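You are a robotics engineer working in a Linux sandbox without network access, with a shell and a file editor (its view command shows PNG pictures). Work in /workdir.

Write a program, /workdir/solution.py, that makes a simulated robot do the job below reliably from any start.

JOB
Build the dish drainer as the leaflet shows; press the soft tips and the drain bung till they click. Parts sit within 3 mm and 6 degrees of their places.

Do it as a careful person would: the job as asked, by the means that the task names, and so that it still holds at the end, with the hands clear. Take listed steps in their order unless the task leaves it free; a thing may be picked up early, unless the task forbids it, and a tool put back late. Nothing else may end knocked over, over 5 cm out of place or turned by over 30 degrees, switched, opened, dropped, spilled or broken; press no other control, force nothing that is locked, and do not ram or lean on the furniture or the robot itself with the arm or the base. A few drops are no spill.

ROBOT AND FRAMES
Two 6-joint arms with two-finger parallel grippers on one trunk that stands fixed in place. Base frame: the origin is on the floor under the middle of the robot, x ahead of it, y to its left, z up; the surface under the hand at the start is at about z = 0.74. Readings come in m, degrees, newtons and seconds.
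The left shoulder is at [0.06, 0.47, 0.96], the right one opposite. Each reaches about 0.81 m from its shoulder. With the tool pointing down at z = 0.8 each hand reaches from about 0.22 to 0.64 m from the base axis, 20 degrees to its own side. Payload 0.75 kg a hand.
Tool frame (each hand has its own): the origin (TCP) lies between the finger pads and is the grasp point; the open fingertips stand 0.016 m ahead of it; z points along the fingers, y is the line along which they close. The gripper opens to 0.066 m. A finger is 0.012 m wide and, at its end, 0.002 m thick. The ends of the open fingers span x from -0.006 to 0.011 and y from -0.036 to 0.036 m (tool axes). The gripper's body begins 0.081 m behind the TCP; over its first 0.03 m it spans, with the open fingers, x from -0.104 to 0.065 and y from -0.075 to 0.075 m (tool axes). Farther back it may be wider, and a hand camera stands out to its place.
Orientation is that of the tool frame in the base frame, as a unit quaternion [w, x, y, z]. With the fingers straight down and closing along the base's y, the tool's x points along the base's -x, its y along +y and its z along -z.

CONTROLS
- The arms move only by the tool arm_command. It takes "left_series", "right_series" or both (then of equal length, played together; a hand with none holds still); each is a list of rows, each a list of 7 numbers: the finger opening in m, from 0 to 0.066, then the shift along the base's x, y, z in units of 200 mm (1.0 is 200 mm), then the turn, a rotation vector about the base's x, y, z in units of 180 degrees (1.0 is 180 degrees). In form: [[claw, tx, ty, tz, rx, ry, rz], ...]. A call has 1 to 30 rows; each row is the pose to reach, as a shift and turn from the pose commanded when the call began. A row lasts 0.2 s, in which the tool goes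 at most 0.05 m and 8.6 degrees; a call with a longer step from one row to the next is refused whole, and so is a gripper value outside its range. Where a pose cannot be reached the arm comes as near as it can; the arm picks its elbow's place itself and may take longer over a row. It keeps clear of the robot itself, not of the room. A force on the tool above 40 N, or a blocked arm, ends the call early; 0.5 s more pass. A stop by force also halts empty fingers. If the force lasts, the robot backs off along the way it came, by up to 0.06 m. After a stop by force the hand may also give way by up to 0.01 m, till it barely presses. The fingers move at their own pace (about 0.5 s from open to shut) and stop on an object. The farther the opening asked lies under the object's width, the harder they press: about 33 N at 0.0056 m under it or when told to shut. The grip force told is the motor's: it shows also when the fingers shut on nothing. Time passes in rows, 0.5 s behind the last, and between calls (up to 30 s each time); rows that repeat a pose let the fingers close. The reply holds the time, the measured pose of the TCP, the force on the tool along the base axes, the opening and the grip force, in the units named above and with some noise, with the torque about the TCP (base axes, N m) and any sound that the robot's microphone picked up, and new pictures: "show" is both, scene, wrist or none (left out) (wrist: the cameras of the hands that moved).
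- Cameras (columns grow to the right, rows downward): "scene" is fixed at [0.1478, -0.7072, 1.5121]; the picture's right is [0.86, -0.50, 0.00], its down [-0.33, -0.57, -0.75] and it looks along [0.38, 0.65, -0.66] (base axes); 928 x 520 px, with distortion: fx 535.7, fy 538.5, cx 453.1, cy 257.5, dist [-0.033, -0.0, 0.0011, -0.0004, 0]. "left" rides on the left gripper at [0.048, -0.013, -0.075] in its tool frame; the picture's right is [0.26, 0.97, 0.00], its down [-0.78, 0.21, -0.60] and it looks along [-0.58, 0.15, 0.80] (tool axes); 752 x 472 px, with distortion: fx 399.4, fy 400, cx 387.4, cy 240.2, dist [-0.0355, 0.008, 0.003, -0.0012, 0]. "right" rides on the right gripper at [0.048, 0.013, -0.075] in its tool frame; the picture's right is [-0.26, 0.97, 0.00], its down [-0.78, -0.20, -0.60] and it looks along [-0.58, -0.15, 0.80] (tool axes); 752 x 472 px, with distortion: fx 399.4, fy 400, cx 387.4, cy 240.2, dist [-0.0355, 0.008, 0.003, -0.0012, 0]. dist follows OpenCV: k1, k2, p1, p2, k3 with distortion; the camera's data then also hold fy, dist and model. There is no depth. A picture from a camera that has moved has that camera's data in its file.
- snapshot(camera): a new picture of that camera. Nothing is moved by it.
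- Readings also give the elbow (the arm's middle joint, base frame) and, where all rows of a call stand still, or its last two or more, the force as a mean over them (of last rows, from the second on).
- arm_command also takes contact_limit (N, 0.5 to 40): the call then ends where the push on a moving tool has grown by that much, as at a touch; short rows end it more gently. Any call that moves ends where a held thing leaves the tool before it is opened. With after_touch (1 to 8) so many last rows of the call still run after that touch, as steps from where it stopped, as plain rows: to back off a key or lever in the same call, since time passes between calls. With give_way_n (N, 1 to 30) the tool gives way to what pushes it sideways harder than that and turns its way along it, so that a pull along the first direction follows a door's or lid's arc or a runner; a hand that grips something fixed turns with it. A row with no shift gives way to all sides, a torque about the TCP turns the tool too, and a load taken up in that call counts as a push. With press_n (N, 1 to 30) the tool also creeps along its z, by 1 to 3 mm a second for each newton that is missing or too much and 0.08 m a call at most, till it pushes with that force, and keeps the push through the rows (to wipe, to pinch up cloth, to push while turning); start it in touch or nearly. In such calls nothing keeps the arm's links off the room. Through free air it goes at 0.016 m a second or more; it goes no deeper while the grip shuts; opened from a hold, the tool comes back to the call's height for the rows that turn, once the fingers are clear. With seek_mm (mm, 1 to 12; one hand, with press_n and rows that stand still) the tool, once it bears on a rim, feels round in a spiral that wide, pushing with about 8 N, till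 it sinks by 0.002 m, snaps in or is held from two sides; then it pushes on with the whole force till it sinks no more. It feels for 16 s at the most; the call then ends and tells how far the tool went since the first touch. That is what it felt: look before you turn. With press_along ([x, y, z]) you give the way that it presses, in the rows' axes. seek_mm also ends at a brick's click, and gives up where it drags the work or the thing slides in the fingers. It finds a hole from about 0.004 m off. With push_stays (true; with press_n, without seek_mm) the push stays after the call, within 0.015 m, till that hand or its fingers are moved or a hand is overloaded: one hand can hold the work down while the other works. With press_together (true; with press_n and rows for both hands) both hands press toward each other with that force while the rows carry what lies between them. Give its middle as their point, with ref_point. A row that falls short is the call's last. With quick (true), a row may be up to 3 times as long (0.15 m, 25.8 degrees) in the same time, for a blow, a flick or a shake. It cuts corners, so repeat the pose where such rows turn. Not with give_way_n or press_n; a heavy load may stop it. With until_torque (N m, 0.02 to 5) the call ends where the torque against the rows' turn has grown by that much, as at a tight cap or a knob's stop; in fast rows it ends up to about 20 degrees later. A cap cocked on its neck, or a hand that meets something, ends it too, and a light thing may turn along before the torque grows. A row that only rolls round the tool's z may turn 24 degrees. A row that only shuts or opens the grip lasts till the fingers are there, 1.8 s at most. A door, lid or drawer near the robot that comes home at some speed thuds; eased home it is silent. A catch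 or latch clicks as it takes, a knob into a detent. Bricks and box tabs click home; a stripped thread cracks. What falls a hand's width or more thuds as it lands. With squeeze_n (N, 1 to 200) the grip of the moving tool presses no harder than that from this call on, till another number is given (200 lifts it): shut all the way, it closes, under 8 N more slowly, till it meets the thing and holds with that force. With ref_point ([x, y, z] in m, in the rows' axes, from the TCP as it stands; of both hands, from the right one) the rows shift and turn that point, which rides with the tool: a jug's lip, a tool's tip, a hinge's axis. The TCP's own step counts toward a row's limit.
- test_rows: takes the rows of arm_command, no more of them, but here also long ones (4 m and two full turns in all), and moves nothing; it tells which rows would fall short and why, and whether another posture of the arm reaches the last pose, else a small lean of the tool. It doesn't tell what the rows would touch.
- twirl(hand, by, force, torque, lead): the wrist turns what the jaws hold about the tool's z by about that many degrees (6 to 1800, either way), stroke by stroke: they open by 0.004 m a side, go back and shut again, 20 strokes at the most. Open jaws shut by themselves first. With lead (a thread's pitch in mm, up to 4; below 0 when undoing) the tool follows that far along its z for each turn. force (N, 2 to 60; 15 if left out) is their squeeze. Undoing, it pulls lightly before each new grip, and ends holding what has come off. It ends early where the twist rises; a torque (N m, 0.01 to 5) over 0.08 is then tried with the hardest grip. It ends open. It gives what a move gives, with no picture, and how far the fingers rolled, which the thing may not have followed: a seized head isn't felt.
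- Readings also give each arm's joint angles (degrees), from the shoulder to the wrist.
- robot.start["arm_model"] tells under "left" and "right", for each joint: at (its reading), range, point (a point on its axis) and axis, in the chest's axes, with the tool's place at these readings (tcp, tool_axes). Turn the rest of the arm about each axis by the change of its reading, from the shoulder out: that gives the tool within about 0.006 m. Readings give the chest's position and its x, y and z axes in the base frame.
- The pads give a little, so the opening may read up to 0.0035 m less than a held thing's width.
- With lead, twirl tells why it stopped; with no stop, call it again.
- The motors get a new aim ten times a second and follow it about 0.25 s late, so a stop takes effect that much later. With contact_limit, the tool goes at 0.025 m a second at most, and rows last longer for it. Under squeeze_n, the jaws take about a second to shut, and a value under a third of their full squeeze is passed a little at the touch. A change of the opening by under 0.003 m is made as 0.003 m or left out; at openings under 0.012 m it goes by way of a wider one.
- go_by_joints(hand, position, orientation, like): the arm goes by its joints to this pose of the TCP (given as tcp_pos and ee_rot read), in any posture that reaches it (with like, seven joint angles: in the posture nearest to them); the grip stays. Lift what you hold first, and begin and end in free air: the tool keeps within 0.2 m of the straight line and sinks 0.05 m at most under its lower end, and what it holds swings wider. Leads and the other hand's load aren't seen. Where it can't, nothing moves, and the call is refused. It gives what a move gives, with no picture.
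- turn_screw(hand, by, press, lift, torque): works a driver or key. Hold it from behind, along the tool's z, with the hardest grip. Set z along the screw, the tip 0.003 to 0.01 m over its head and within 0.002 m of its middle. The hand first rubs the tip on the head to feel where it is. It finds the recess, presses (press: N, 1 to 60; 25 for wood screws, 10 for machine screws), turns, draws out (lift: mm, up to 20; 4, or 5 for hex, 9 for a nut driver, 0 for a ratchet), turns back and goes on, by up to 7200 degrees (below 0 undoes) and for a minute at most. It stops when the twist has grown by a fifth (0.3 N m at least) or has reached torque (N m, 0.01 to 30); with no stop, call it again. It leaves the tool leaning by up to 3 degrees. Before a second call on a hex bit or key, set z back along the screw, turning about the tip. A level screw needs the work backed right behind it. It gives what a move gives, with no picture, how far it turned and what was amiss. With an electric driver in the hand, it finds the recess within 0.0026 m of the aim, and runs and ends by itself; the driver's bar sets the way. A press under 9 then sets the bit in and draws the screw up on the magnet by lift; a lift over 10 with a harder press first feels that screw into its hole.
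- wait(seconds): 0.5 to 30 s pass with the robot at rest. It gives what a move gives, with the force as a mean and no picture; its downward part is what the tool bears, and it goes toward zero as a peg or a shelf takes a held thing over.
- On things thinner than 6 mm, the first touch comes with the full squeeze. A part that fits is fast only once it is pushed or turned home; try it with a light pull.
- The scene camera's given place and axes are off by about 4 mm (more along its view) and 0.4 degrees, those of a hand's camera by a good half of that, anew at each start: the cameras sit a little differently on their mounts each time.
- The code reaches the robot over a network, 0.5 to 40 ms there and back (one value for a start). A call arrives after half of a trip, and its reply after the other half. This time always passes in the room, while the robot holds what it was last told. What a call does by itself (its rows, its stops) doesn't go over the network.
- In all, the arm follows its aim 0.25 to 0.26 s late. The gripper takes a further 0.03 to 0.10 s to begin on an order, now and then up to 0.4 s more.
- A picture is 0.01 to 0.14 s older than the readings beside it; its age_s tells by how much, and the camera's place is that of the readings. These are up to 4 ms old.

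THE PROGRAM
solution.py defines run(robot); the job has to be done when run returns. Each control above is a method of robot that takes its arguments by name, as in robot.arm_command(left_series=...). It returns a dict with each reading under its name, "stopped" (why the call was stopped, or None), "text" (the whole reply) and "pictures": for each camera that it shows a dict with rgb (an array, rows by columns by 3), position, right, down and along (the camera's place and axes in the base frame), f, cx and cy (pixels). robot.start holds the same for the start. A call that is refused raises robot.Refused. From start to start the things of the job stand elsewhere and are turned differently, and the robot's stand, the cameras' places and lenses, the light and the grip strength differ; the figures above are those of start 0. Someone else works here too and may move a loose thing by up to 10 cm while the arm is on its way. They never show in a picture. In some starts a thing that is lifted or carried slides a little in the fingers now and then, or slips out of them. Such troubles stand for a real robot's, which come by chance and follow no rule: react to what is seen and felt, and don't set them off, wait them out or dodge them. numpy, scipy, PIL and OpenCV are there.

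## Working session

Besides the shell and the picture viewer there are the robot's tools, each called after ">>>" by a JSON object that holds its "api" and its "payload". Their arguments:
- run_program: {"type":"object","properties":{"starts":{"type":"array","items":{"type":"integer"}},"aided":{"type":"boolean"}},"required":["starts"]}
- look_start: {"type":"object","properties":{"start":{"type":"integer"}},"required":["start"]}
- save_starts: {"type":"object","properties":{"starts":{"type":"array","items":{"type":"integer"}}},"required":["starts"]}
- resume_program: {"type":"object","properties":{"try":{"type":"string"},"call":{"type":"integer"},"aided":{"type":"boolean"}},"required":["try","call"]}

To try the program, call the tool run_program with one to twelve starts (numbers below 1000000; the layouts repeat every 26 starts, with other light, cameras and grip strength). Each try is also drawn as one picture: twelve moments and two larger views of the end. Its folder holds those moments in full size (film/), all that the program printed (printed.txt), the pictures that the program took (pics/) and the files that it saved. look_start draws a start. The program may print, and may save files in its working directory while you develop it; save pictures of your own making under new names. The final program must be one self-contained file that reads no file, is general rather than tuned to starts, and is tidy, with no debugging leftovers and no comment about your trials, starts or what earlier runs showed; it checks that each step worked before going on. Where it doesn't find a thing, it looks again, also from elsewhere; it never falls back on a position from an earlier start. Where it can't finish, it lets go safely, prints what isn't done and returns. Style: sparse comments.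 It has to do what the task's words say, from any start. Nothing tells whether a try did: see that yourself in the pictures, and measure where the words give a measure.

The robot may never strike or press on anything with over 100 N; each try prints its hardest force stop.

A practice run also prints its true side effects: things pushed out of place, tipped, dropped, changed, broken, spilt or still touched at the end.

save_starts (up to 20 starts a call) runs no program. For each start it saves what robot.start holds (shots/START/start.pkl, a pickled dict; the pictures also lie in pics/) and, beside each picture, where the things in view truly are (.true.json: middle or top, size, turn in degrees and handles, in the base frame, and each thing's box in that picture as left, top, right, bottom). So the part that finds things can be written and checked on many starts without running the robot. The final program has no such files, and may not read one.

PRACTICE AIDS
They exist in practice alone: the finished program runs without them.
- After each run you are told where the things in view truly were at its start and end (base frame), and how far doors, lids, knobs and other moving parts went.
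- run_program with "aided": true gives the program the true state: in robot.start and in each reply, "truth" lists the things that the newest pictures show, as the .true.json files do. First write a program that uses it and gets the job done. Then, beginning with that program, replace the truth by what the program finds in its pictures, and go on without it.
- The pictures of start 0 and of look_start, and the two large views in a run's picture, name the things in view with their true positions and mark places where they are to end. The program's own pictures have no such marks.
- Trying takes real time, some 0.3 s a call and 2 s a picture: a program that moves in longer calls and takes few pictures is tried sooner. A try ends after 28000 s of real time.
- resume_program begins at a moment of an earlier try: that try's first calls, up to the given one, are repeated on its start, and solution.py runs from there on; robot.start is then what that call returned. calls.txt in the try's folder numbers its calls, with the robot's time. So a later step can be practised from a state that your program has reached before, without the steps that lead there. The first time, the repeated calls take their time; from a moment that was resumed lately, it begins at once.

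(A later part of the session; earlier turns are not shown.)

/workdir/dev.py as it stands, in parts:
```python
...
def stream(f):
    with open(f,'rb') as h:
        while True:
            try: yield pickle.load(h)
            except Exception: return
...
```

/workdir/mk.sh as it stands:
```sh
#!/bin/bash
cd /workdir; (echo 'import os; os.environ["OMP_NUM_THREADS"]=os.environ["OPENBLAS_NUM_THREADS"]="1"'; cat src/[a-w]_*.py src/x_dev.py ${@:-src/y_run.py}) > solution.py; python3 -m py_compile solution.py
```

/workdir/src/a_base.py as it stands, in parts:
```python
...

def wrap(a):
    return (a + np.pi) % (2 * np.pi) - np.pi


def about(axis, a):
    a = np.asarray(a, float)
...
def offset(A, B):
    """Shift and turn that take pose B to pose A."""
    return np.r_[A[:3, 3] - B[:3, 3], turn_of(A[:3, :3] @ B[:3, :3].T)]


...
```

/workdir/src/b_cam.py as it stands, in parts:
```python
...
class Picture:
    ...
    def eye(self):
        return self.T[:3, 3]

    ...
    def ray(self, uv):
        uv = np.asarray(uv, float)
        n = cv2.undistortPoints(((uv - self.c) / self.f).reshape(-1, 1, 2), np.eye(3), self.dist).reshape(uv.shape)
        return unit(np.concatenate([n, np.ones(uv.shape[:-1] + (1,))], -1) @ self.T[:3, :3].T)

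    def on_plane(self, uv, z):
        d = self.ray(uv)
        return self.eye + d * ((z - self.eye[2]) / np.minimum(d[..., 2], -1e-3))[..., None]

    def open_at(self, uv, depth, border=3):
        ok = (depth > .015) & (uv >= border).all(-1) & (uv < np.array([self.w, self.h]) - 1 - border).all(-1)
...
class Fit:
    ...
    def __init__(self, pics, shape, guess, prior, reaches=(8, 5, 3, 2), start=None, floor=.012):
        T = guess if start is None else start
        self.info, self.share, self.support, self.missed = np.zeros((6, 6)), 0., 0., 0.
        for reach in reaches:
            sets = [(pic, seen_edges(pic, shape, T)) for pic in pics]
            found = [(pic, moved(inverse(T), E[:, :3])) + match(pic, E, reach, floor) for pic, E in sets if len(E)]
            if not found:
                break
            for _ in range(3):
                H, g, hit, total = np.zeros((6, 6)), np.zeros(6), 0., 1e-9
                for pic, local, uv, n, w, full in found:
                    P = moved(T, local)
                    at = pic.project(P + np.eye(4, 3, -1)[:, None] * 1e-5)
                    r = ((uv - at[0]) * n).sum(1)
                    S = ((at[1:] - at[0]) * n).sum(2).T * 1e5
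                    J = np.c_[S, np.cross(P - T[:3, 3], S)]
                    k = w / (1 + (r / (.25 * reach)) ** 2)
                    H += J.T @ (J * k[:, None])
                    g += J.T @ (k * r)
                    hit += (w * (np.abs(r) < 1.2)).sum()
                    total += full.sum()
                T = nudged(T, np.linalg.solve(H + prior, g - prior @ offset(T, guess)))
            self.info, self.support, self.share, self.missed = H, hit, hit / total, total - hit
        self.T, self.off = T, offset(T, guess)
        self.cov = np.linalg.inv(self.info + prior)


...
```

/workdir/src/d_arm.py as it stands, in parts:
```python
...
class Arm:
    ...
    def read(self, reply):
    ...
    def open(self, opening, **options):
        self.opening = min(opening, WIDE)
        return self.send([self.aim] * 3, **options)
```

```bash
cd /workdir && cat > fin.sh <<'EOF'
#!/bin/bash
cd /workdir; cat src/[a-w]_*.py | grep -v '#D$' > ${1:-solution.py}; python3 -m py_compile ${1:-solution.py}
EOF
chmod +x fin.sh; ./fin.sh /tmp/final.py; wc /tmp/final.py; grep -nE 'note\(|state\(|trace\(|record\(|UNITS|Rec\b|pickle|open\(.[a-z]+\.|time\.' /tmp/final.py
python3 -m pyflakes /tmp/final.py 2>&1 | head; python3 - <<'EOF'
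import ast,re,collections
src=open('/tmp/final.py').read()
t=ast.parse(src)
words=collections.Counter(re.findall(r'[A-Za-z_]\w*',src))
defs=set()
for n in ast.walk(t):
    if isinstance(n,(ast.FunctionDef,ast.ClassDef)): defs.add(n.name)
    if isinstance(n,ast.Name) and isinstance(n.ctx,ast.Store): defs.add(n.id)
    if isinstance(n,ast.Attribute) and isinstance(n.ctx,ast.Store): defs.add(n.attr)
    if isinstance(n,ast.arg): defs.add(n.arg)
print([d for d in defs if words[d]<2])
# attributes stored and never loaded
st=set();ld=set()
for n in ast.walk(t):
    if isinstance(n,ast.Attribute): (st if isinstance(n.ctx,ast.Store) else ld).add(n.attr)
print('stored only',st-ld)
# unused locals and args
for f in ast.walk(t):
    if isinstance(f,ast.FunctionDef):
        s={n.id for n in ast.walk(f) if isinstance(n,ast.Name) and isinstance(n.ctx,ast.Store)}|{a.arg for a in f.args.args}
        l={n.id for n in ast.walk(f) if isinstance(n,ast.Name) and isinstance(n.ctx,ast.Load)}
        u=s-l-{'_','self'}
        if u: print(f.name,f.lineno,u)
print(max(len(l) for l in src.splitlines()), sum(len(l)>140 for l in src.splitlines()))
EOF
grep -c STRAIGHTEN runs/022*/log.txt; grep -h END runs/022*/log.txt; cat runs/022_start122/printed.txt
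```

```text
  2323  15390 118718 /tmp/final.py
1680:        doubt = pic.f[0] * np.sqrt(np.trace(cov[3:, 3:]) / 3 + np.trace(cov[:3, :3]) / 3 / .25 ** 2)
2250:                    arm.open(arm.grip_width + PLAY)
python3.13: No module named pyflakes
['on_plane', 'wrap', 'run']
stored only {'off'}
squeezed 954 {'width', 'closing'}
edges 1185 {'eye'}
153 15
runs/022_start108/log.txt:5
runs/022_start122/log.txt:4
runs/022_start125/log.txt:0
runs/022_start128/log.txt:2
runs/022_start137/log.txt:2
runs/022_start142/log.txt:2
runs/022_start149/log.txt:4
runs/022_start153/log.txt:0
721 1257| END [] cpu 42.671815369
803 1469| END [] cpu 55.155252976
709 1296| END [] cpu 55.888523932
698 1257| END [] cpu 45.104024484
730 1305| END [] cpu 47.816134842
701 1252| END [] cpu 46.182115684
749 1298| END [] cpu 51.147288968
705 1319| END [] cpu 53.083786986
The dish drainer is built.
```

```bash
cd /workdir && for r in 108 149; do echo == $r; grep -E 'STRAIGHTEN|check hoop' runs/022_start$r/log.txt | cut -c1-150; done
```

```text
== 108
393 723|  check hoop 6 share 0.75 support 132 [-0.14  0.33 -0.95  1.76  0.07 -0.78] [0.19 0.47 0.15]
393 723| STRAIGHTEN 1.720530336102272
404 737|  check hoop 6 share 0.97 support 175 [-0.44  0.51 -0.39  3.53  0.06  0.11] [0.17 0.32 0.08]
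404 737| STRAIGHTEN 3.432434446387619
414 750|  check hoop 6 share 0.95 support 171 [-0.18  0.29 -0.26  2.73 -0.09  0.17] [0.17 0.32 0.08]
414 750| STRAIGHTEN 2.65679712900525
424 764|  check hoop 6 share 0.96 support 172 [-0.04 -0.01 -0.35 -0.18  0.06  0.15] [0.16 0.3  0.07]
453 804|  check hoop 5 share 0.93 support 135 [-0.07 -0.09 -0.18 -0.1  -0.15  0.  ] [0.18 0.37 0.07]
483 849|  check hoop 4 share 0.93 support 145 [-0.09  0.1  -0.3   0.03  0.05  0.11] [0.27 0.25 0.11]
514 894|  check hoop 3 share 0.91 support 130 [ 0.29 -0.28 -0.18 -0.12 -0.01  0.26] [0.29 0.31 0.1 ]
543 938|  check hoop 2 share 0.94 support 145 [-0.1   0.28 -0.08  2.24  0.16  0.19] [0.24 0.24 0.1 ]
543 938| STRAIGHTEN 2.196598084248037
555 953|  check hoop 2 share 0.92 support 152 [ 0.07  0.36 -0.2   0.11  0.1  -0.  ] [0.23 0.23 0.1 ]
583 994|  check hoop 1 share 0.91 support 97 [-0.21  0.11  0.06  2.14  0.01  0.29] [0.45 0.77 0.17]
583 994| STRAIGHTEN 2.040450207075852
593 1007|  check hoop 1 share 0.87 support 122 [ 0.11 -0.39 -0.15 -0.39 -0.03  0.04] [0.39 0.35 0.15]
719 1253|  check hoop 6 share 0.85 support 259 [-0.36  0.34 -0.26 -0.03  0.07 -0.06] [0.25 0.16 0.12]
719 1253|  check hoop 5 share 0.87 support 247 [-0.43  0.1  -0.31 -0.1   0.22  0.14] [0.2  0.13 0.11]
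719 1253|  check hoop 4 share 0.95 support 217 [ 0.07  0.19 -0.19  0.14  0.22  0.16] [0.23 0.21 0.11]
719 1253|  check hoop 3 share 0.91 support 143 [ 0.04  0.07 -0.18  0.12  0.24  0.4 ] [0.25 0.47 0.1 ]
719 1253|  check hoop 2 share 0.95 support 157 [ 0.23  0.43 -0.16  0.17 -0.1  -0.26] [0.2  0.48 0.08]
719 1253|  check hoop 1 share 0.96 support 161 [-0.1   1.11 -0.18  0.66  0.06  0.24] [0.17 0.39 0.09]
== 149
427 779|  check hoop 6 share 0.97 support 171 [ 0.14 -0.02 -0.44  2.14 -0.06  0.26] [0.16 0.33 0.07]
427 779| STRAIGHTEN 2.098511597196362
437 792|  check hoop 6 share 0.96 support 178 [ 0.17 -0.04 -0.49 -0.03 -0.01  0.03] [0.16 0.3  0.07]
469 842|  check hoop 5 share 0.93 support 154 [ 0.23 -0.16  0.    1.86  0.01 -0.07] [0.21 0.28 0.09]
469 842| STRAIGHTEN 1.826255909986736
480 856|  check hoop 5 share 0.93 support 164 [ 0.29  0.32 -0.15  3.36  0.03 -0.01] [0.21 0.27 0.08]
480 856| STRAIGHTEN 3.2842890872422563
490 868|  check hoop 5 share 0.95 support 168 [ 0.12  0.49 -0.07  3.05  0.    0.  ] [0.21 0.26 0.08]
490 868| STRAIGHTEN 2.9797509576823247
500 881|  check hoop 5 share 0.94 support 164 [ 0.21  0.39 -0.24  0.03  0.06 -0.03] [0.2  0.25 0.08]
533 936|  check hoop 4 share 0.92 support 140 [-0.16  0.32 -0.31  0.11 -0.13  0.01] [0.27 0.25 0.1 ]
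563 980|  check hoop 3 share 0.94 support 150 [ 0.37  0.3  -0.34  0.12 -0.06 -0.  ] [0.21 0.28 0.09]
592 1028|  check hoop 2 share 0.94 support 131 [-0.09 -0.28  0.28 -0.02 -0.21  0.1 ] [0.51 0.26 0.25]
619 1070|  check hoop 1 share 0.85 support 125 [ 0.25 -0.27 -0.32 -0.18 -0.04  0.22] [0.3  0.33 0.13]
747 1294|  check hoop 6 share 0.96 support 294 [ 0.11  0.06 -0.12 -0.11 -0.07  0.14] [0.21 0.12 0.1 ]
747 1294|  check hoop 5 share 0.94 support 272 [ 0.29  0.21 -0.04  0.01 -0.13  0.14] [0.19 0.13 0.09]
747 1294|  check hoop 4 share 0.86 support 239 [-0.24 -0.27 -0.02 -0.04 -0.05  0.05] [0.19 0.18 0.09]
747 1294|  check hoop 3 share 0.91 support 250 [ 0.1  -0.2   0.    0.14 -0.06  0.02] [0.21 0.18 0.09]
747 1294|  check hoop 2 share 0.92 support 210 [-0.21 -0.51 -0.19 -0.21 -0.09  0.02] [0.2  0.22 0.08]
747 1294|  check hoop 1 share 0.94 support 159 [ 0.25  0.41 -0.19  0.3  -0.12  0.32] [0.19 0.43 0.09]
```

```bash
cd /workdir && awk -F'[ |]' '$1>=378 && $1<=425' runs/022_start108/log.txt | cut -c1-170; echo; awk -F'[ |]' '$1>=455 && $1<=500' runs/022_start149/log.txt | cut -c1-170; cat dev.py | head -60
```

```text
379 708|  sink step 3.0 force 1.1 height 21.2 [ 1.   -0.29] 0.0044
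380 710|  sink step 3.0 force 1.4 height 17.3 [-0.72 -1.32] 0.0044
381 711|  sink step 3.0 force 1.1 height 13.7 [ 1.56 -1.11] 0.0044
382 712|  sink step 3.7 force 1.1 height 7.2 [-1.65  1.66] 0.0044
383 713|  sink step 5.1 force 1.1 height 2.1 [ 0.61 -2.69] 0.0044
384 714|  sink step 3.6 force 1.2 height -0.2 [-0.52 -1.27] 0.0044
386 716|   look right doubt 0.9 share 0.85 support 276 [-0.12 -0.16  0.07 -0.   -0.02  0.  ]
387 717|   look left doubt 0.9 share 0.88 support 69 [-0.02  0.23  0.13 -0.01 -0.02 -0.03]
387 717|   measure hoop 2 share 0.94 support 111 [-0.94  1.24 -0.52 -0.87  0.04  0.08] [0.21 0.44 0.24]
387 717|  bottomed True [-0.06 -0.25 -0.11]
392 722|   look right doubt 0.9 share 0.88 support 303 [-0.12 -0.02 -0.06  0.01 -0.04 -0.01]
393 723|   look left doubt 0.9 share 0.85 support 157 [-0.11 -0.02  0.09 -0.02  0.   -0.01]
393 723|  check hoop 6 share 0.75 support 132 [-0.14  0.33 -0.95  1.76  0.07 -0.78] [0.19 0.47 0.15]
393 723| STRAIGHTEN 1.720530336102272
393 723|   travel left 1 1.0 [-45.63  46.29  55.09  -8.9   50.34 -42.72]
395 726|    settle [-1.76  1.58 -1.07]
396 727|    settle [-0.57  0.27 -0.6 ]
397 729|    settle [-0.11 -0.68  0.4 ]
403 736|   look right doubt 0.9 share 0.86 support 296 [ 0.22  0.04  0.1   0.01 -0.09 -0.01]
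404 737|   look left doubt 0.9 share 0.81 support 169 [-0.03  0.12  0.13  0.03 -0.03 -0.03]
404 737|  check hoop 6 share 0.97 support 175 [-0.44  0.51 -0.39  3.53  0.06  0.11] [0.17 0.32 0.08]
404 737| STRAIGHTEN 3.432434446387619
404 737|   travel left 1 1.0 [-45.63  46.3   55.09  -8.9   50.33 -42.73]
406 740|    settle [-0.93  0.2  -0.35]
407 741|    settle [0.62 0.32 0.35]
413 749|   look right doubt 0.9 share 0.87 support 288 [ 0.11 -0.03  0.04  0.02 -0.06 -0.02]
414 750|   look left doubt 0.9 share 0.86 support 167 [-0.02 -0.08  0.12 -0.01 -0.01 -0.02]
414 750|  check hoop 6 share 0.95 support 171 [-0.18  0.29 -0.26  2.73 -0.09  0.17] [0.17 0.32 0.08]
414 750| STRAIGHTEN 2.65679712900525
414 750|   travel left 1 1.0 [-45.63  46.3   55.09  -8.9   50.33 -42.73]
416 752|    settle [0.71 0.36 1.32]
417 754|    settle [0.04 0.54 0.54]
423 763|   look right doubt 0.9 share 0.88 support 303 [-0.18 -0.03 -0.04 -0.   -0.01 -0.03]
424 764|   look left doubt 0.9 share 0.86 support 174 [-0.2   0.01  0.16  0.   -0.01 -0.01]
424 764|  check hoop 6 share 0.96 support 172 [-0.04 -0.01 -0.35 -0.18  0.06  0.15] [0.16 0.3  0.07]
424 764| ===== hoop 5
424 764| PICK hoop left 1.3 [ -5.22  28.48  97.53 -37.54  50.22  19.13] [-0.11 -0.49 -0.87] [ 1.94  4.05 95.87]
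424 764|   travel left 1 1.0 [ -2.4   23.31  97.57 -35.04  55.73  17.6 ]

455 827|    settle [0.05 0.13 0.4 ]
456 828|  sink step 3.0 force 1.1 height 15.0 [-2.08  0.32] 0.0048
457 829|  sink step 3.3 force 1.1 height 12.3 [-0.01  0.56] 0.0048
458 830|  sink step 4.1 force 1.4 height 8.3 [-0.53 -0.98] 0.0048
459 832|  sink step 5.3 force 1.5 height 1.7 [-0.46  0.62] 0.0048
460 833|  sink step 3.5 force 1.1 height 0.9 [ 0.34 -1.75] 0.0048
462 834|   look right doubt 1.0 share 0.83 support 260 [-0.35 -0.13 -0.09  0.04  0.02 -0.02]
463 835|   look left doubt 0.9 share 0.80 support 92 [ 0.03  0.09  0.26 -0.03 -0.03 -0.02]
463 835|   measure hoop 2 share 0.92 support 109 [-0.28  2.21  0.27 -1.48 -0.09  0.12] [0.35 0.68 0.39]
463 835|  bottomed True [ 0.3  -0.09  0.15]
468 841|   look right doubt 1.0 share 0.86 support 288 [-0.03 -0.12 -0.25 -0.   -0.04 -0.02]
469 842|   look left doubt 0.9 share 0.86 support 177 [-0.04  0.2   0.07  0.06 -0.01 -0.05]
469 842|  check hoop 5 share 0.93 support 154 [ 0.23 -0.16  0.    1.86  0.01 -0.07] [0.21 0.28 0.09]
469 842| STRAIGHTEN 1.826255909986736
469 842|   travel left 1 1.0 [-38.17  42.77  61.19 -26.71  51.97 -31.2 ]
471 845|    settle [-0.19  0.76  0.85]
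472 846|    settle [ 0.75 -1.18  0.31]
473 848|    settle [-0.15 -0.    1.22]
479 855|   look right doubt 0.9 share 0.83 support 282 [-0.17 -0.07  0.03  0.04 -0.01  0.  ]
480 856|   look left doubt 0.9 share 0.85 support 184 [-0.04  0.04  0.26  0.02 -0.03 -0.03]
480 856|  check hoop 5 share 0.93 support 164 [ 0.29  0.32 -0.15  3.36  0.03 -0.01] [0.21 0.27 0.08]
480 856| STRAIGHTEN 3.2842890872422563
480 856|   travel left 1 1.0 [-38.17  42.77  61.21 -26.71  51.95 -31.2 ]
482 858|    settle [-0.12  0.32 -0.49]
483 860|    settle [-0.41  0.02 -0.34]
489 867|   look right doubt 0.9 share 0.85 support 286 [-0.01 -0.21 -0.14  0.03 -0.01 -0.04]
490 868|   look left doubt 0.9 share 0.83 support 164 [-0.19 -0.07  0.09  0.02 -0.02 -0.05]
490 868|  check hoop 5 share 0.95 support 168 [ 0.12  0.49 -0.07  3.05  0.    0.  ] [0.21 0.26 0.08]
490 868| STRAIGHTEN 2.9797509576823247
490 868|   travel left 1 1.0 [-38.17  42.77  61.22 -26.72  51.94 -31.19]
492 871|    settle [-1.03 -0.16  1.07]
493 873|    settle [-0.14 -1.05  0.1 ]
499 880|   look right doubt 0.9 share 0.83 support 278 [-0.11 -0.1  -0.11  0.02  0.   -0.01]
500 881|   look left doubt 0.9 share 0.79 support 164 [-0.21 -0.04 -0.01  0.03 -0.02 -0.03]
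500 881|  check hoop 5 share 0.94 support 164 [ 0.21  0.39 -0.24  0.03  0.06 -0.03] [0.2  0.25 0.08]
500 881| ===== hoop 4
500 881| PICK hoop left 0.9 [-14.46  28.    93.33 -19.26  47.96  -7.52] [-0.13 -0.23 -0.97] [ 1.94  1.88 96.71]
500 881|   travel left 1 1.0 [-13.36  22.72  92.84 -18.37  53.8   -8.11]
import os
os.environ['OMP_NUM_THREADS']=os.environ['OPENBLAS_NUM_THREADS']='1'
import pickle,glob,json,sys,time
def load(*fs,g=None):
    for f in fs: exec(compile(open(f).read(),f,'exec'),g if g is not None else globals())
load(*sorted(glob.glob('/workdir/src/[a-w]_*.py')))
cv2.setNumThreads(1)
np.set_printoptions(precision=2,suppress=True,linewidth=190)
def bgr(pic,gain=1.3,sc=1): return cv2.resize(cv2.convertScaleAbs(pic.rgb[:,:,::-1],alpha=gain),None,fx=sc,fy=sc,interpolation=cv2.INTER_CUBIC)
def draw(pic,E,im=None,gain=1.3,sc=1,col=None):
    if im is None: im=bgr(pic,gain,sc)
    if len(E)==0: return im
    uv,n,w=in_picture(pic,E); f,_,g,_=match(pic,E,3)
    for a,b,k in zip(uv,f,g):
        c=col or ((0,255,0) if k>0 and norm(a-b)<1.2 else (0,0,255))
        cv2.circle(im,tuple(np.round(((a+.5)*sc-.5)*16).astype(int)),10,c,-1,cv2.LINE_AA,4)
    return im
def crop(im,pic,P,r,sc=1):
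    u,v=np.round((pic.project(P)+.5)*sc).astype(int); r=int(r*sc); u=int(np.clip(u,0,im.shape[1])); v=int(np.clip(v,0,im.shape[0]))
    return np.pad(im,((r,r),(r,r),(0,0)))[v:v+2*r,u:u+2*r].copy()
def sheet(ims,cols,name='v/a.png',sc=1):
    ims=[cv2.resize(i,None,fx=sc,fy=sc,interpolation=cv2.INTER_AREA) if sc!=1 else i for i in ims]
    H=max(i.shape[0] for i in ims);W=max(i.shape[1] for i in ims)
    ims=[np.pad(i,((0,H-i.shape[0]),(0,W-i.shape[1]),(0,0))) for i in ims]
    while len(ims)%cols: ims.append(ims[0]*0)
    cv2.imwrite('/workdir/'+name,np.vstack([np.hstack(ims[i:i+cols]) for i in range(0,len(ims),cols)]))
def label(im,t,s=.5): im=np.ascontiguousarray(im); cv2.putText(im,str(t),(3,14),0,s,(0,0,255),1,cv2.LINE_AA); return im
def start(s): return pickle.load(open(f'/workdir/shots/{s}/start.pkl','rb'))
def kit_true(s): s%=26; return pose([.528+.05*(s in(14,18)),.003+.05*(s in(6,18,23)),.74])
def pics(run):
    out=[]
    for d in pickle.load(open(f'/workdir/runs/{run}/pics.pkl','rb')):
        p=Picture(d['data']); p.T=d['T']; p.__dict__.update({k:v for k,v in d.items() if k not in('data','w')}); p.widths=d['w']; out.append(p)
    return out
def stream(f):
    with open(f,'rb') as h:
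        while True:
            try: yield pickle.load(h)
            except Exception: return
def dump(run,only=None):
    """pictures of a run by call number"""
    run=run if '/' in run else '/workdir/runs/'+run; out={}
    files=sorted((f for f in glob.glob(run+'/pics/*.png') if not os.path.basename(f).startswith('000')),key=lambda f:int(os.path.basename(f).split('_')[0])); k=0
    for d in stream(run+'/dump.pkl'):
        j=k
        while j<len(files) and not(files[j].endswith(d['name']+'.png') and np.allclose(json.load(open(files[j][:-3]+'json'))['position'],d['data']['position'],atol=2e-4)): j+=1
        if j==len(files): print('no picture',d['n'],d['name']); continue
        f=[files[j]]; k=j+1
        if only is not None and d['n'] not in only: continue
        p=Picture(dict(d['data'],rgb=cv2.imread(f[0])[:,:,::-1].copy())); p.T=d['T']; p.__dict__.update({k:v for k,v in d.items() if k not in('data',)})
        S=d['solids']
        p.cover(np.concatenate([S['left'][:4] if d['name']=='left' else S['left'],S['right'][:4] if d['name']=='right' else S['right'],[d['leaflet']] if d['name']!='scene' or d['leaflet'][:,2].max()>.281 else S['left'][:1]]))
        out[d['n']]=p
    return out
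SH=dict(tip=Tip(),bung=Bung(),peg=Peg(),hoop=Hoop(),teal=Cup(True),white=Cup(False),div=Divider())
BYNAME={s.name:s for s in SH.values()}
def overlay(V,shape,T,r=50,sc=3,gain=1.4,size=None):
    c=moved(T,shape.middle); out=[]
    for p in V:
        rr=size and shape.size*1.25*p.f[0]/p.local(c)[2]; s=size/2/rr if size else sc
```

```bash
cd /workdir && cat > t5.py <<'EOF'
from dev import *
for run,rng in (('022_start108',range(393,425)),('022_start149',range(469,500))):
    R=list(stream(f'runs/{run}/replies.pkl'))
    for n in rng:
        name,kw,r=R[n]
        rows=kw.get('left_series')
        if rows: print(n,len(rows),'open %.4f'%rows[-1][0],'w %.4f f %.1f'%(r['left_width'],r['left_grip_force']),np.array(r['left_tcp_pos'])*1e3,np.array(r['left_ee_rot'])*100,np.array(r['left_wrist_force']))
    print()
EOF
python3 t5.py
```

```text
393 1 open 0.0180 w 0.0173 f 0.0 [494.  -10.  891.4] [ 12.9  -1.3  96.6 -22.3] [ 14.7 -16.2  -2.9]
394 3 open 0.0280 w 0.0275 f 0.1 [493.6  -9.6 890.5] [ 12.5  -0.9  96.8 -21.9] [-16.1  15.3  -0.8]
395 5 open 0.0280 w 0.0275 f 0.0 [500.5 -19.3 866.6] [ 12.4  -1.   96.8 -21.7] [-15.5  16.3   0.6]
396 3 open 0.0280 w 0.0275 f 0.1 [501.6 -20.5 867.1] [ 12.6  -0.9  96.8 -21.9] [-16.4  16.8  -0.2]
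397 5 open 0.0280 w 0.0275 f 0.1 [506.6 -29.3 852.5] [ 12.6  -1.   96.8 -21.9] [-17.   18.8   0.4]
398 3 open 0.0080 w 0.0071 f 0.0 [506.6 -29.4 852.5] [ 12.6  -1.   96.8 -21.9] [-12.5  12.9   0.9]
399 3 open 0.0080 w 0.0071 f 0.1 [506.6 -29.6 852.4] [ 12.6  -1.   96.8 -21.9] [-11.3  11.4   1.5]
400 3 open 0.0280 w 0.0279 f 0.2 [506.6 -29.7 852.3] [ 12.8  -1.   96.7 -21.9] [-11.4  13.    1.9]
401 3 open 0.0280 w 0.0279 f 0.0 [506.6 -29.8 852.3] [ 12.8  -1.   96.7 -21.9] [-10.5  11.8   1.3]
402 6 open 0.0280 w 0.0279 f 0.1 [495.7 -10.7 892.4] [ 12.7  -1.   96.7 -22.1] [ 15.9 -17.7  -3.4]
404 1 open 0.0280 w 0.0279 f 0.1 [495.6 -10.5 892.6] [ 12.7  -1.   96.7 -22.1] [ 15.2 -15.1  -2.5]
405 3 open 0.0280 w 0.0279 f 0.1 [495.5  -9.5 893.3] [ 12.8  -1.   96.6 -22.3] [ 5.7 -6.  -4. ]
406 5 open 0.0280 w 0.0279 f 0.1 [501.2 -20.6 867.3] [ 12.7  -1.1  96.7 -22. ] [-16.1  15.6   0.1]
407 5 open 0.0280 w 0.0279 f 0.0 [507.2 -28.3 852.4] [ 12.7  -1.   96.7 -22.1] [-17.8  18.7   0.1]
408 3 open 0.0080 w 0.0082 f 0.1 [507.2 -28.4 852.4] [ 12.8  -1.1  96.7 -22.1] [-12.2  14.2   1. ]
409 3 open 0.0080 w 0.0082 f 0.1 [507.2 -28.6 852.4] [ 12.7  -1.   96.7 -22.1] [-11.4  12.8   0.1]
410 3 open 0.0280 w 0.0282 f 0.0 [506.9 -28.5 852.4] [ 12.8  -0.8  96.7 -22. ] [-16.5  16.4   0.9]
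411 3 open 0.0280 w 0.0282 f 0.2 [506.9 -28.7 852.5] [ 12.8  -0.8  96.7 -22. ] [-14.6  15.1   0.6]
412 6 open 0.0280 w 0.0282 f 0.0 [495.6  -8.5 892.1] [ 12.7  -0.8  96.7 -22. ] [ 17.  -17.5  -1.6]
414 1 open 0.0280 w 0.0282 f 0.0 [495.6  -8.4 892.5] [ 12.7  -0.8  96.7 -22. ] [ 11.5 -12.7  -3.5]
415 3 open 0.0280 w 0.0282 f 0.0 [495.6 -10.3 891.8] [ 12.8  -0.8  96.7 -22. ] [-12.7  14.2   0.7]
416 5 open 0.0280 w 0.0282 f 0.0 [502.9 -20.5 868.9] [ 12.8  -0.7  96.7 -22.1] [-15.   16.1   0.5]
417 6 open 0.0280 w 0.0282 f 0.0 [506.7 -28.1 852.5] [ 12.5  -0.7  96.7 -22. ] [-13.8  15.1   0.5]
418 3 open 0.0080 w 0.0082 f 0.0 [506.6 -28.4 852.5] [ 12.6  -0.7  96.8 -21.9] [-12.4  12.7   0.6]
419 3 open 0.0080 w 0.0082 f 0.1 [506.5 -28.5 852.4] [ 12.6  -0.7  96.8 -21.9] [-10.8  12.3   0.8]
420 3 open 0.0280 w 0.0282 f 0.0 [506.7 -28.5 852.6] [ 12.7  -0.7  96.7 -22. ] [ 7.1 -6.9  1. ]
421 3 open 0.0280 w 0.0282 f 0.0 [506.6 -28.4 852.4] [ 12.7  -0.7  96.7 -21.9] [ 6.7 -5.1  0.7]
422 6 open 0.0280 w 0.0282 f 0.1 [495.8  -9.3 892.2] [ 12.6  -0.7  96.7 -22.1] [ 16.2 -17.1  -2.3]
424 1 open 0.0280 w 0.0282 f 0.0 [495.8  -9.1 892.4] [ 12.6  -0.7  96.7 -22.1] [ 14.7 -16.6  -2.4]

469 1 open 0.0180 w 0.0177 f 0.1 [506.6  30.3 904.8] [  5.   -4.8  94.9 -30.6] [ 15.8 -12.7  -3.5]
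470 3 open 0.0280 w 0.0275 f 0.0 [506.4  28.3 901.4] [  4.9  -4.3  95.6 -28.7] [-16.6  12.5  -1.2]
471 5 open 0.0280 w 0.0275 f 0.1 [510.5  16.5 879. ] [  5.   -4.3  95.6 -28.7] [-15.3  13.6  -0.1]
472 6 open 0.0280 w 0.0275 f 0.1 [513.7   5.9 862.8] [  5.1  -4.4  95.6 -28.6] [-18.9  16.    0.3]
473 3 open 0.0280 w 0.0275 f 0.1 [512.9   7.  863.8] [  4.8  -4.4  95.6 -28.7] [ 21.  -17.3  -3. ]
474 3 open 0.0080 w 0.0071 f 0.1 [513.1   7.  864.6] [  4.7  -4.5  95.6 -28.8] [ 14.5 -11.5  -4.6]
475 3 open 0.0080 w 0.0071 f 0.0 [513.2   7.1 864.9] [  4.7  -4.6  95.6 -28.8] [ 13.3 -11.5  -4.4]
476 3 open 0.0280 w 0.0282 f 0.1 [513.3   7.3 865.1] [  4.8  -4.5  95.6 -28.7] [ 13.8 -12.9  -4.4]
477 3 open 0.0280 w 0.0282 f 0.0 [513.4   7.5 865.4] [  4.8  -4.5  95.6 -28.7] [ 14.4 -11.1  -4.1]
478 6 open 0.0280 w 0.0282 f 0.1 [505.4  28.8 903.9] [  4.9  -4.5  95.6 -28.7] [ 18.5 -15.7  -2.8]
480 1 open 0.0280 w 0.0282 f 0.0 [505.3  29.1 904.1] [  4.9  -4.5  95.6 -28.7] [ 17.4 -14.6  -2.3]
481 3 open 0.0280 w 0.0282 f 0.1 [506.9  28.8 901.5] [  4.8  -4.3  95.6 -28.5] [-16.4  12.8  -0.5]
482 5 open 0.0280 w 0.0282 f 0.1 [510.5  16.  877.5] [  4.8  -4.5  95.6 -28.6] [-15.8  12.8   1.3]
483 5 open 0.0280 w 0.0282 f 0.0 [512.7   7.  862.1] [  4.8  -4.4  95.6 -28.7] [-16.2  13.8   0.8]
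484 3 open 0.0080 w 0.0085 f 0.1 [512.8   6.  862.6] [  5.1  -4.3  95.6 -28.6] [-15.9  13.1   1.2]
485 3 open 0.0080 w 0.0085 f 0.0 [512.9   5.7 862.7] [  5.1  -4.3  95.6 -28.6] [-9.1  9.4  1.7]
486 3 open 0.0280 w 0.0286 f 0.0 [513.    5.6 862.8] [  5.   -4.7  95.6 -28.6] [-11.5  10.2   2.5]
487 3 open 0.0280 w 0.0286 f 0.1 [513.    5.3 862.9] [  5.   -4.7  95.6 -28.6] [-11.1   9.8   0.9]
488 6 open 0.0280 w 0.0286 f 0.0 [505.3  25.9 902.6] [  5.   -4.7  95.5 -29. ] [ 18.1 -15.6  -2.6]
490 1 open 0.0280 w 0.0286 f 0.1 [505.1  26.2 902.8] [  5.   -4.7  95.5 -28.9] [ 16.5 -14.1  -3.3]
491 3 open 0.0280 w 0.0286 f 0.1 [507.2  28.1 901.9] [  4.8  -4.3  95.6 -28.6] [-17.7  12.7  -1.1]
492 5 open 0.0280 w 0.0286 f 0.1 [509.5  15.5 879. ] [  4.8  -4.7  95.6 -28.5] [-16.5  13.6   1. ]
493 6 open 0.0280 w 0.0286 f 0.0 [513.    6.  862.5] [  4.9  -4.4  95.6 -28.7] [-17.8  14.3   1.2]
494 3 open 0.0080 w 0.0088 f 0.0 [513.5   5.3 863. ] [  5.   -4.6  95.5 -28.9] [-1.8  2.   2.5]
495 3 open 0.0080 w 0.0088 f 0.0 [513.4   5.2 862.9] [  5.   -4.6  95.5 -28.9] [-2.8  2.3  2.9]
496 3 open 0.0280 w 0.0279 f 0.0 [513.    5.4 862.9] [  4.9  -4.4  95.6 -28.8] [-18.4  13.9   1.6]
497 3 open 0.0280 w 0.0279 f 0.2 [513.1   5.2 863. ] [  5.   -4.3  95.6 -28.7] [-15.6  13.    2. ]
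498 6 open 0.0280 w 0.0279 f 0.2 [506.5  26.7 902.4] [  5.   -4.3  95.6 -28.7] [ 17.8 -14.8  -2.6]
```

```bash
cd /workdir && cp -r src old/src_run022 && python3 - <<'EOF'
import re
def sub(f,a,b):
    s=open(f).read(); assert s.count(a)==1,(f,a,s.count(a)); open(f,'w').write(s.replace(a,b))
sub('src/a_base.py','''def wrap(a):
    return (a + np.pi) % (2 * np.pi) - np.pi


''','')
sub('src/b_cam.py','''    def on_plane(self, uv, z):
        d = self.ray(uv)
        return self.eye + d * ((z - self.eye[2]) / np.minimum(d[..., 2], -1e-3))[..., None]

''','')
sub('src/b_cam.py','''        self.T, self.off = T, offset(T, guess)
        self.cov = np.linalg.inv(self.info + prior)
''','''        self.T, self.cov = T, np.linalg.inv(self.info + prior)
''')
EOF
grep -n "\.off\b" src/*.py; ./mk.sh && echo ok; df -h /workdir | tail -1; du -sh runs
```

```text
ok
/dev/vda        252G  5.7G   76G   7% /
4.1G	runs
```

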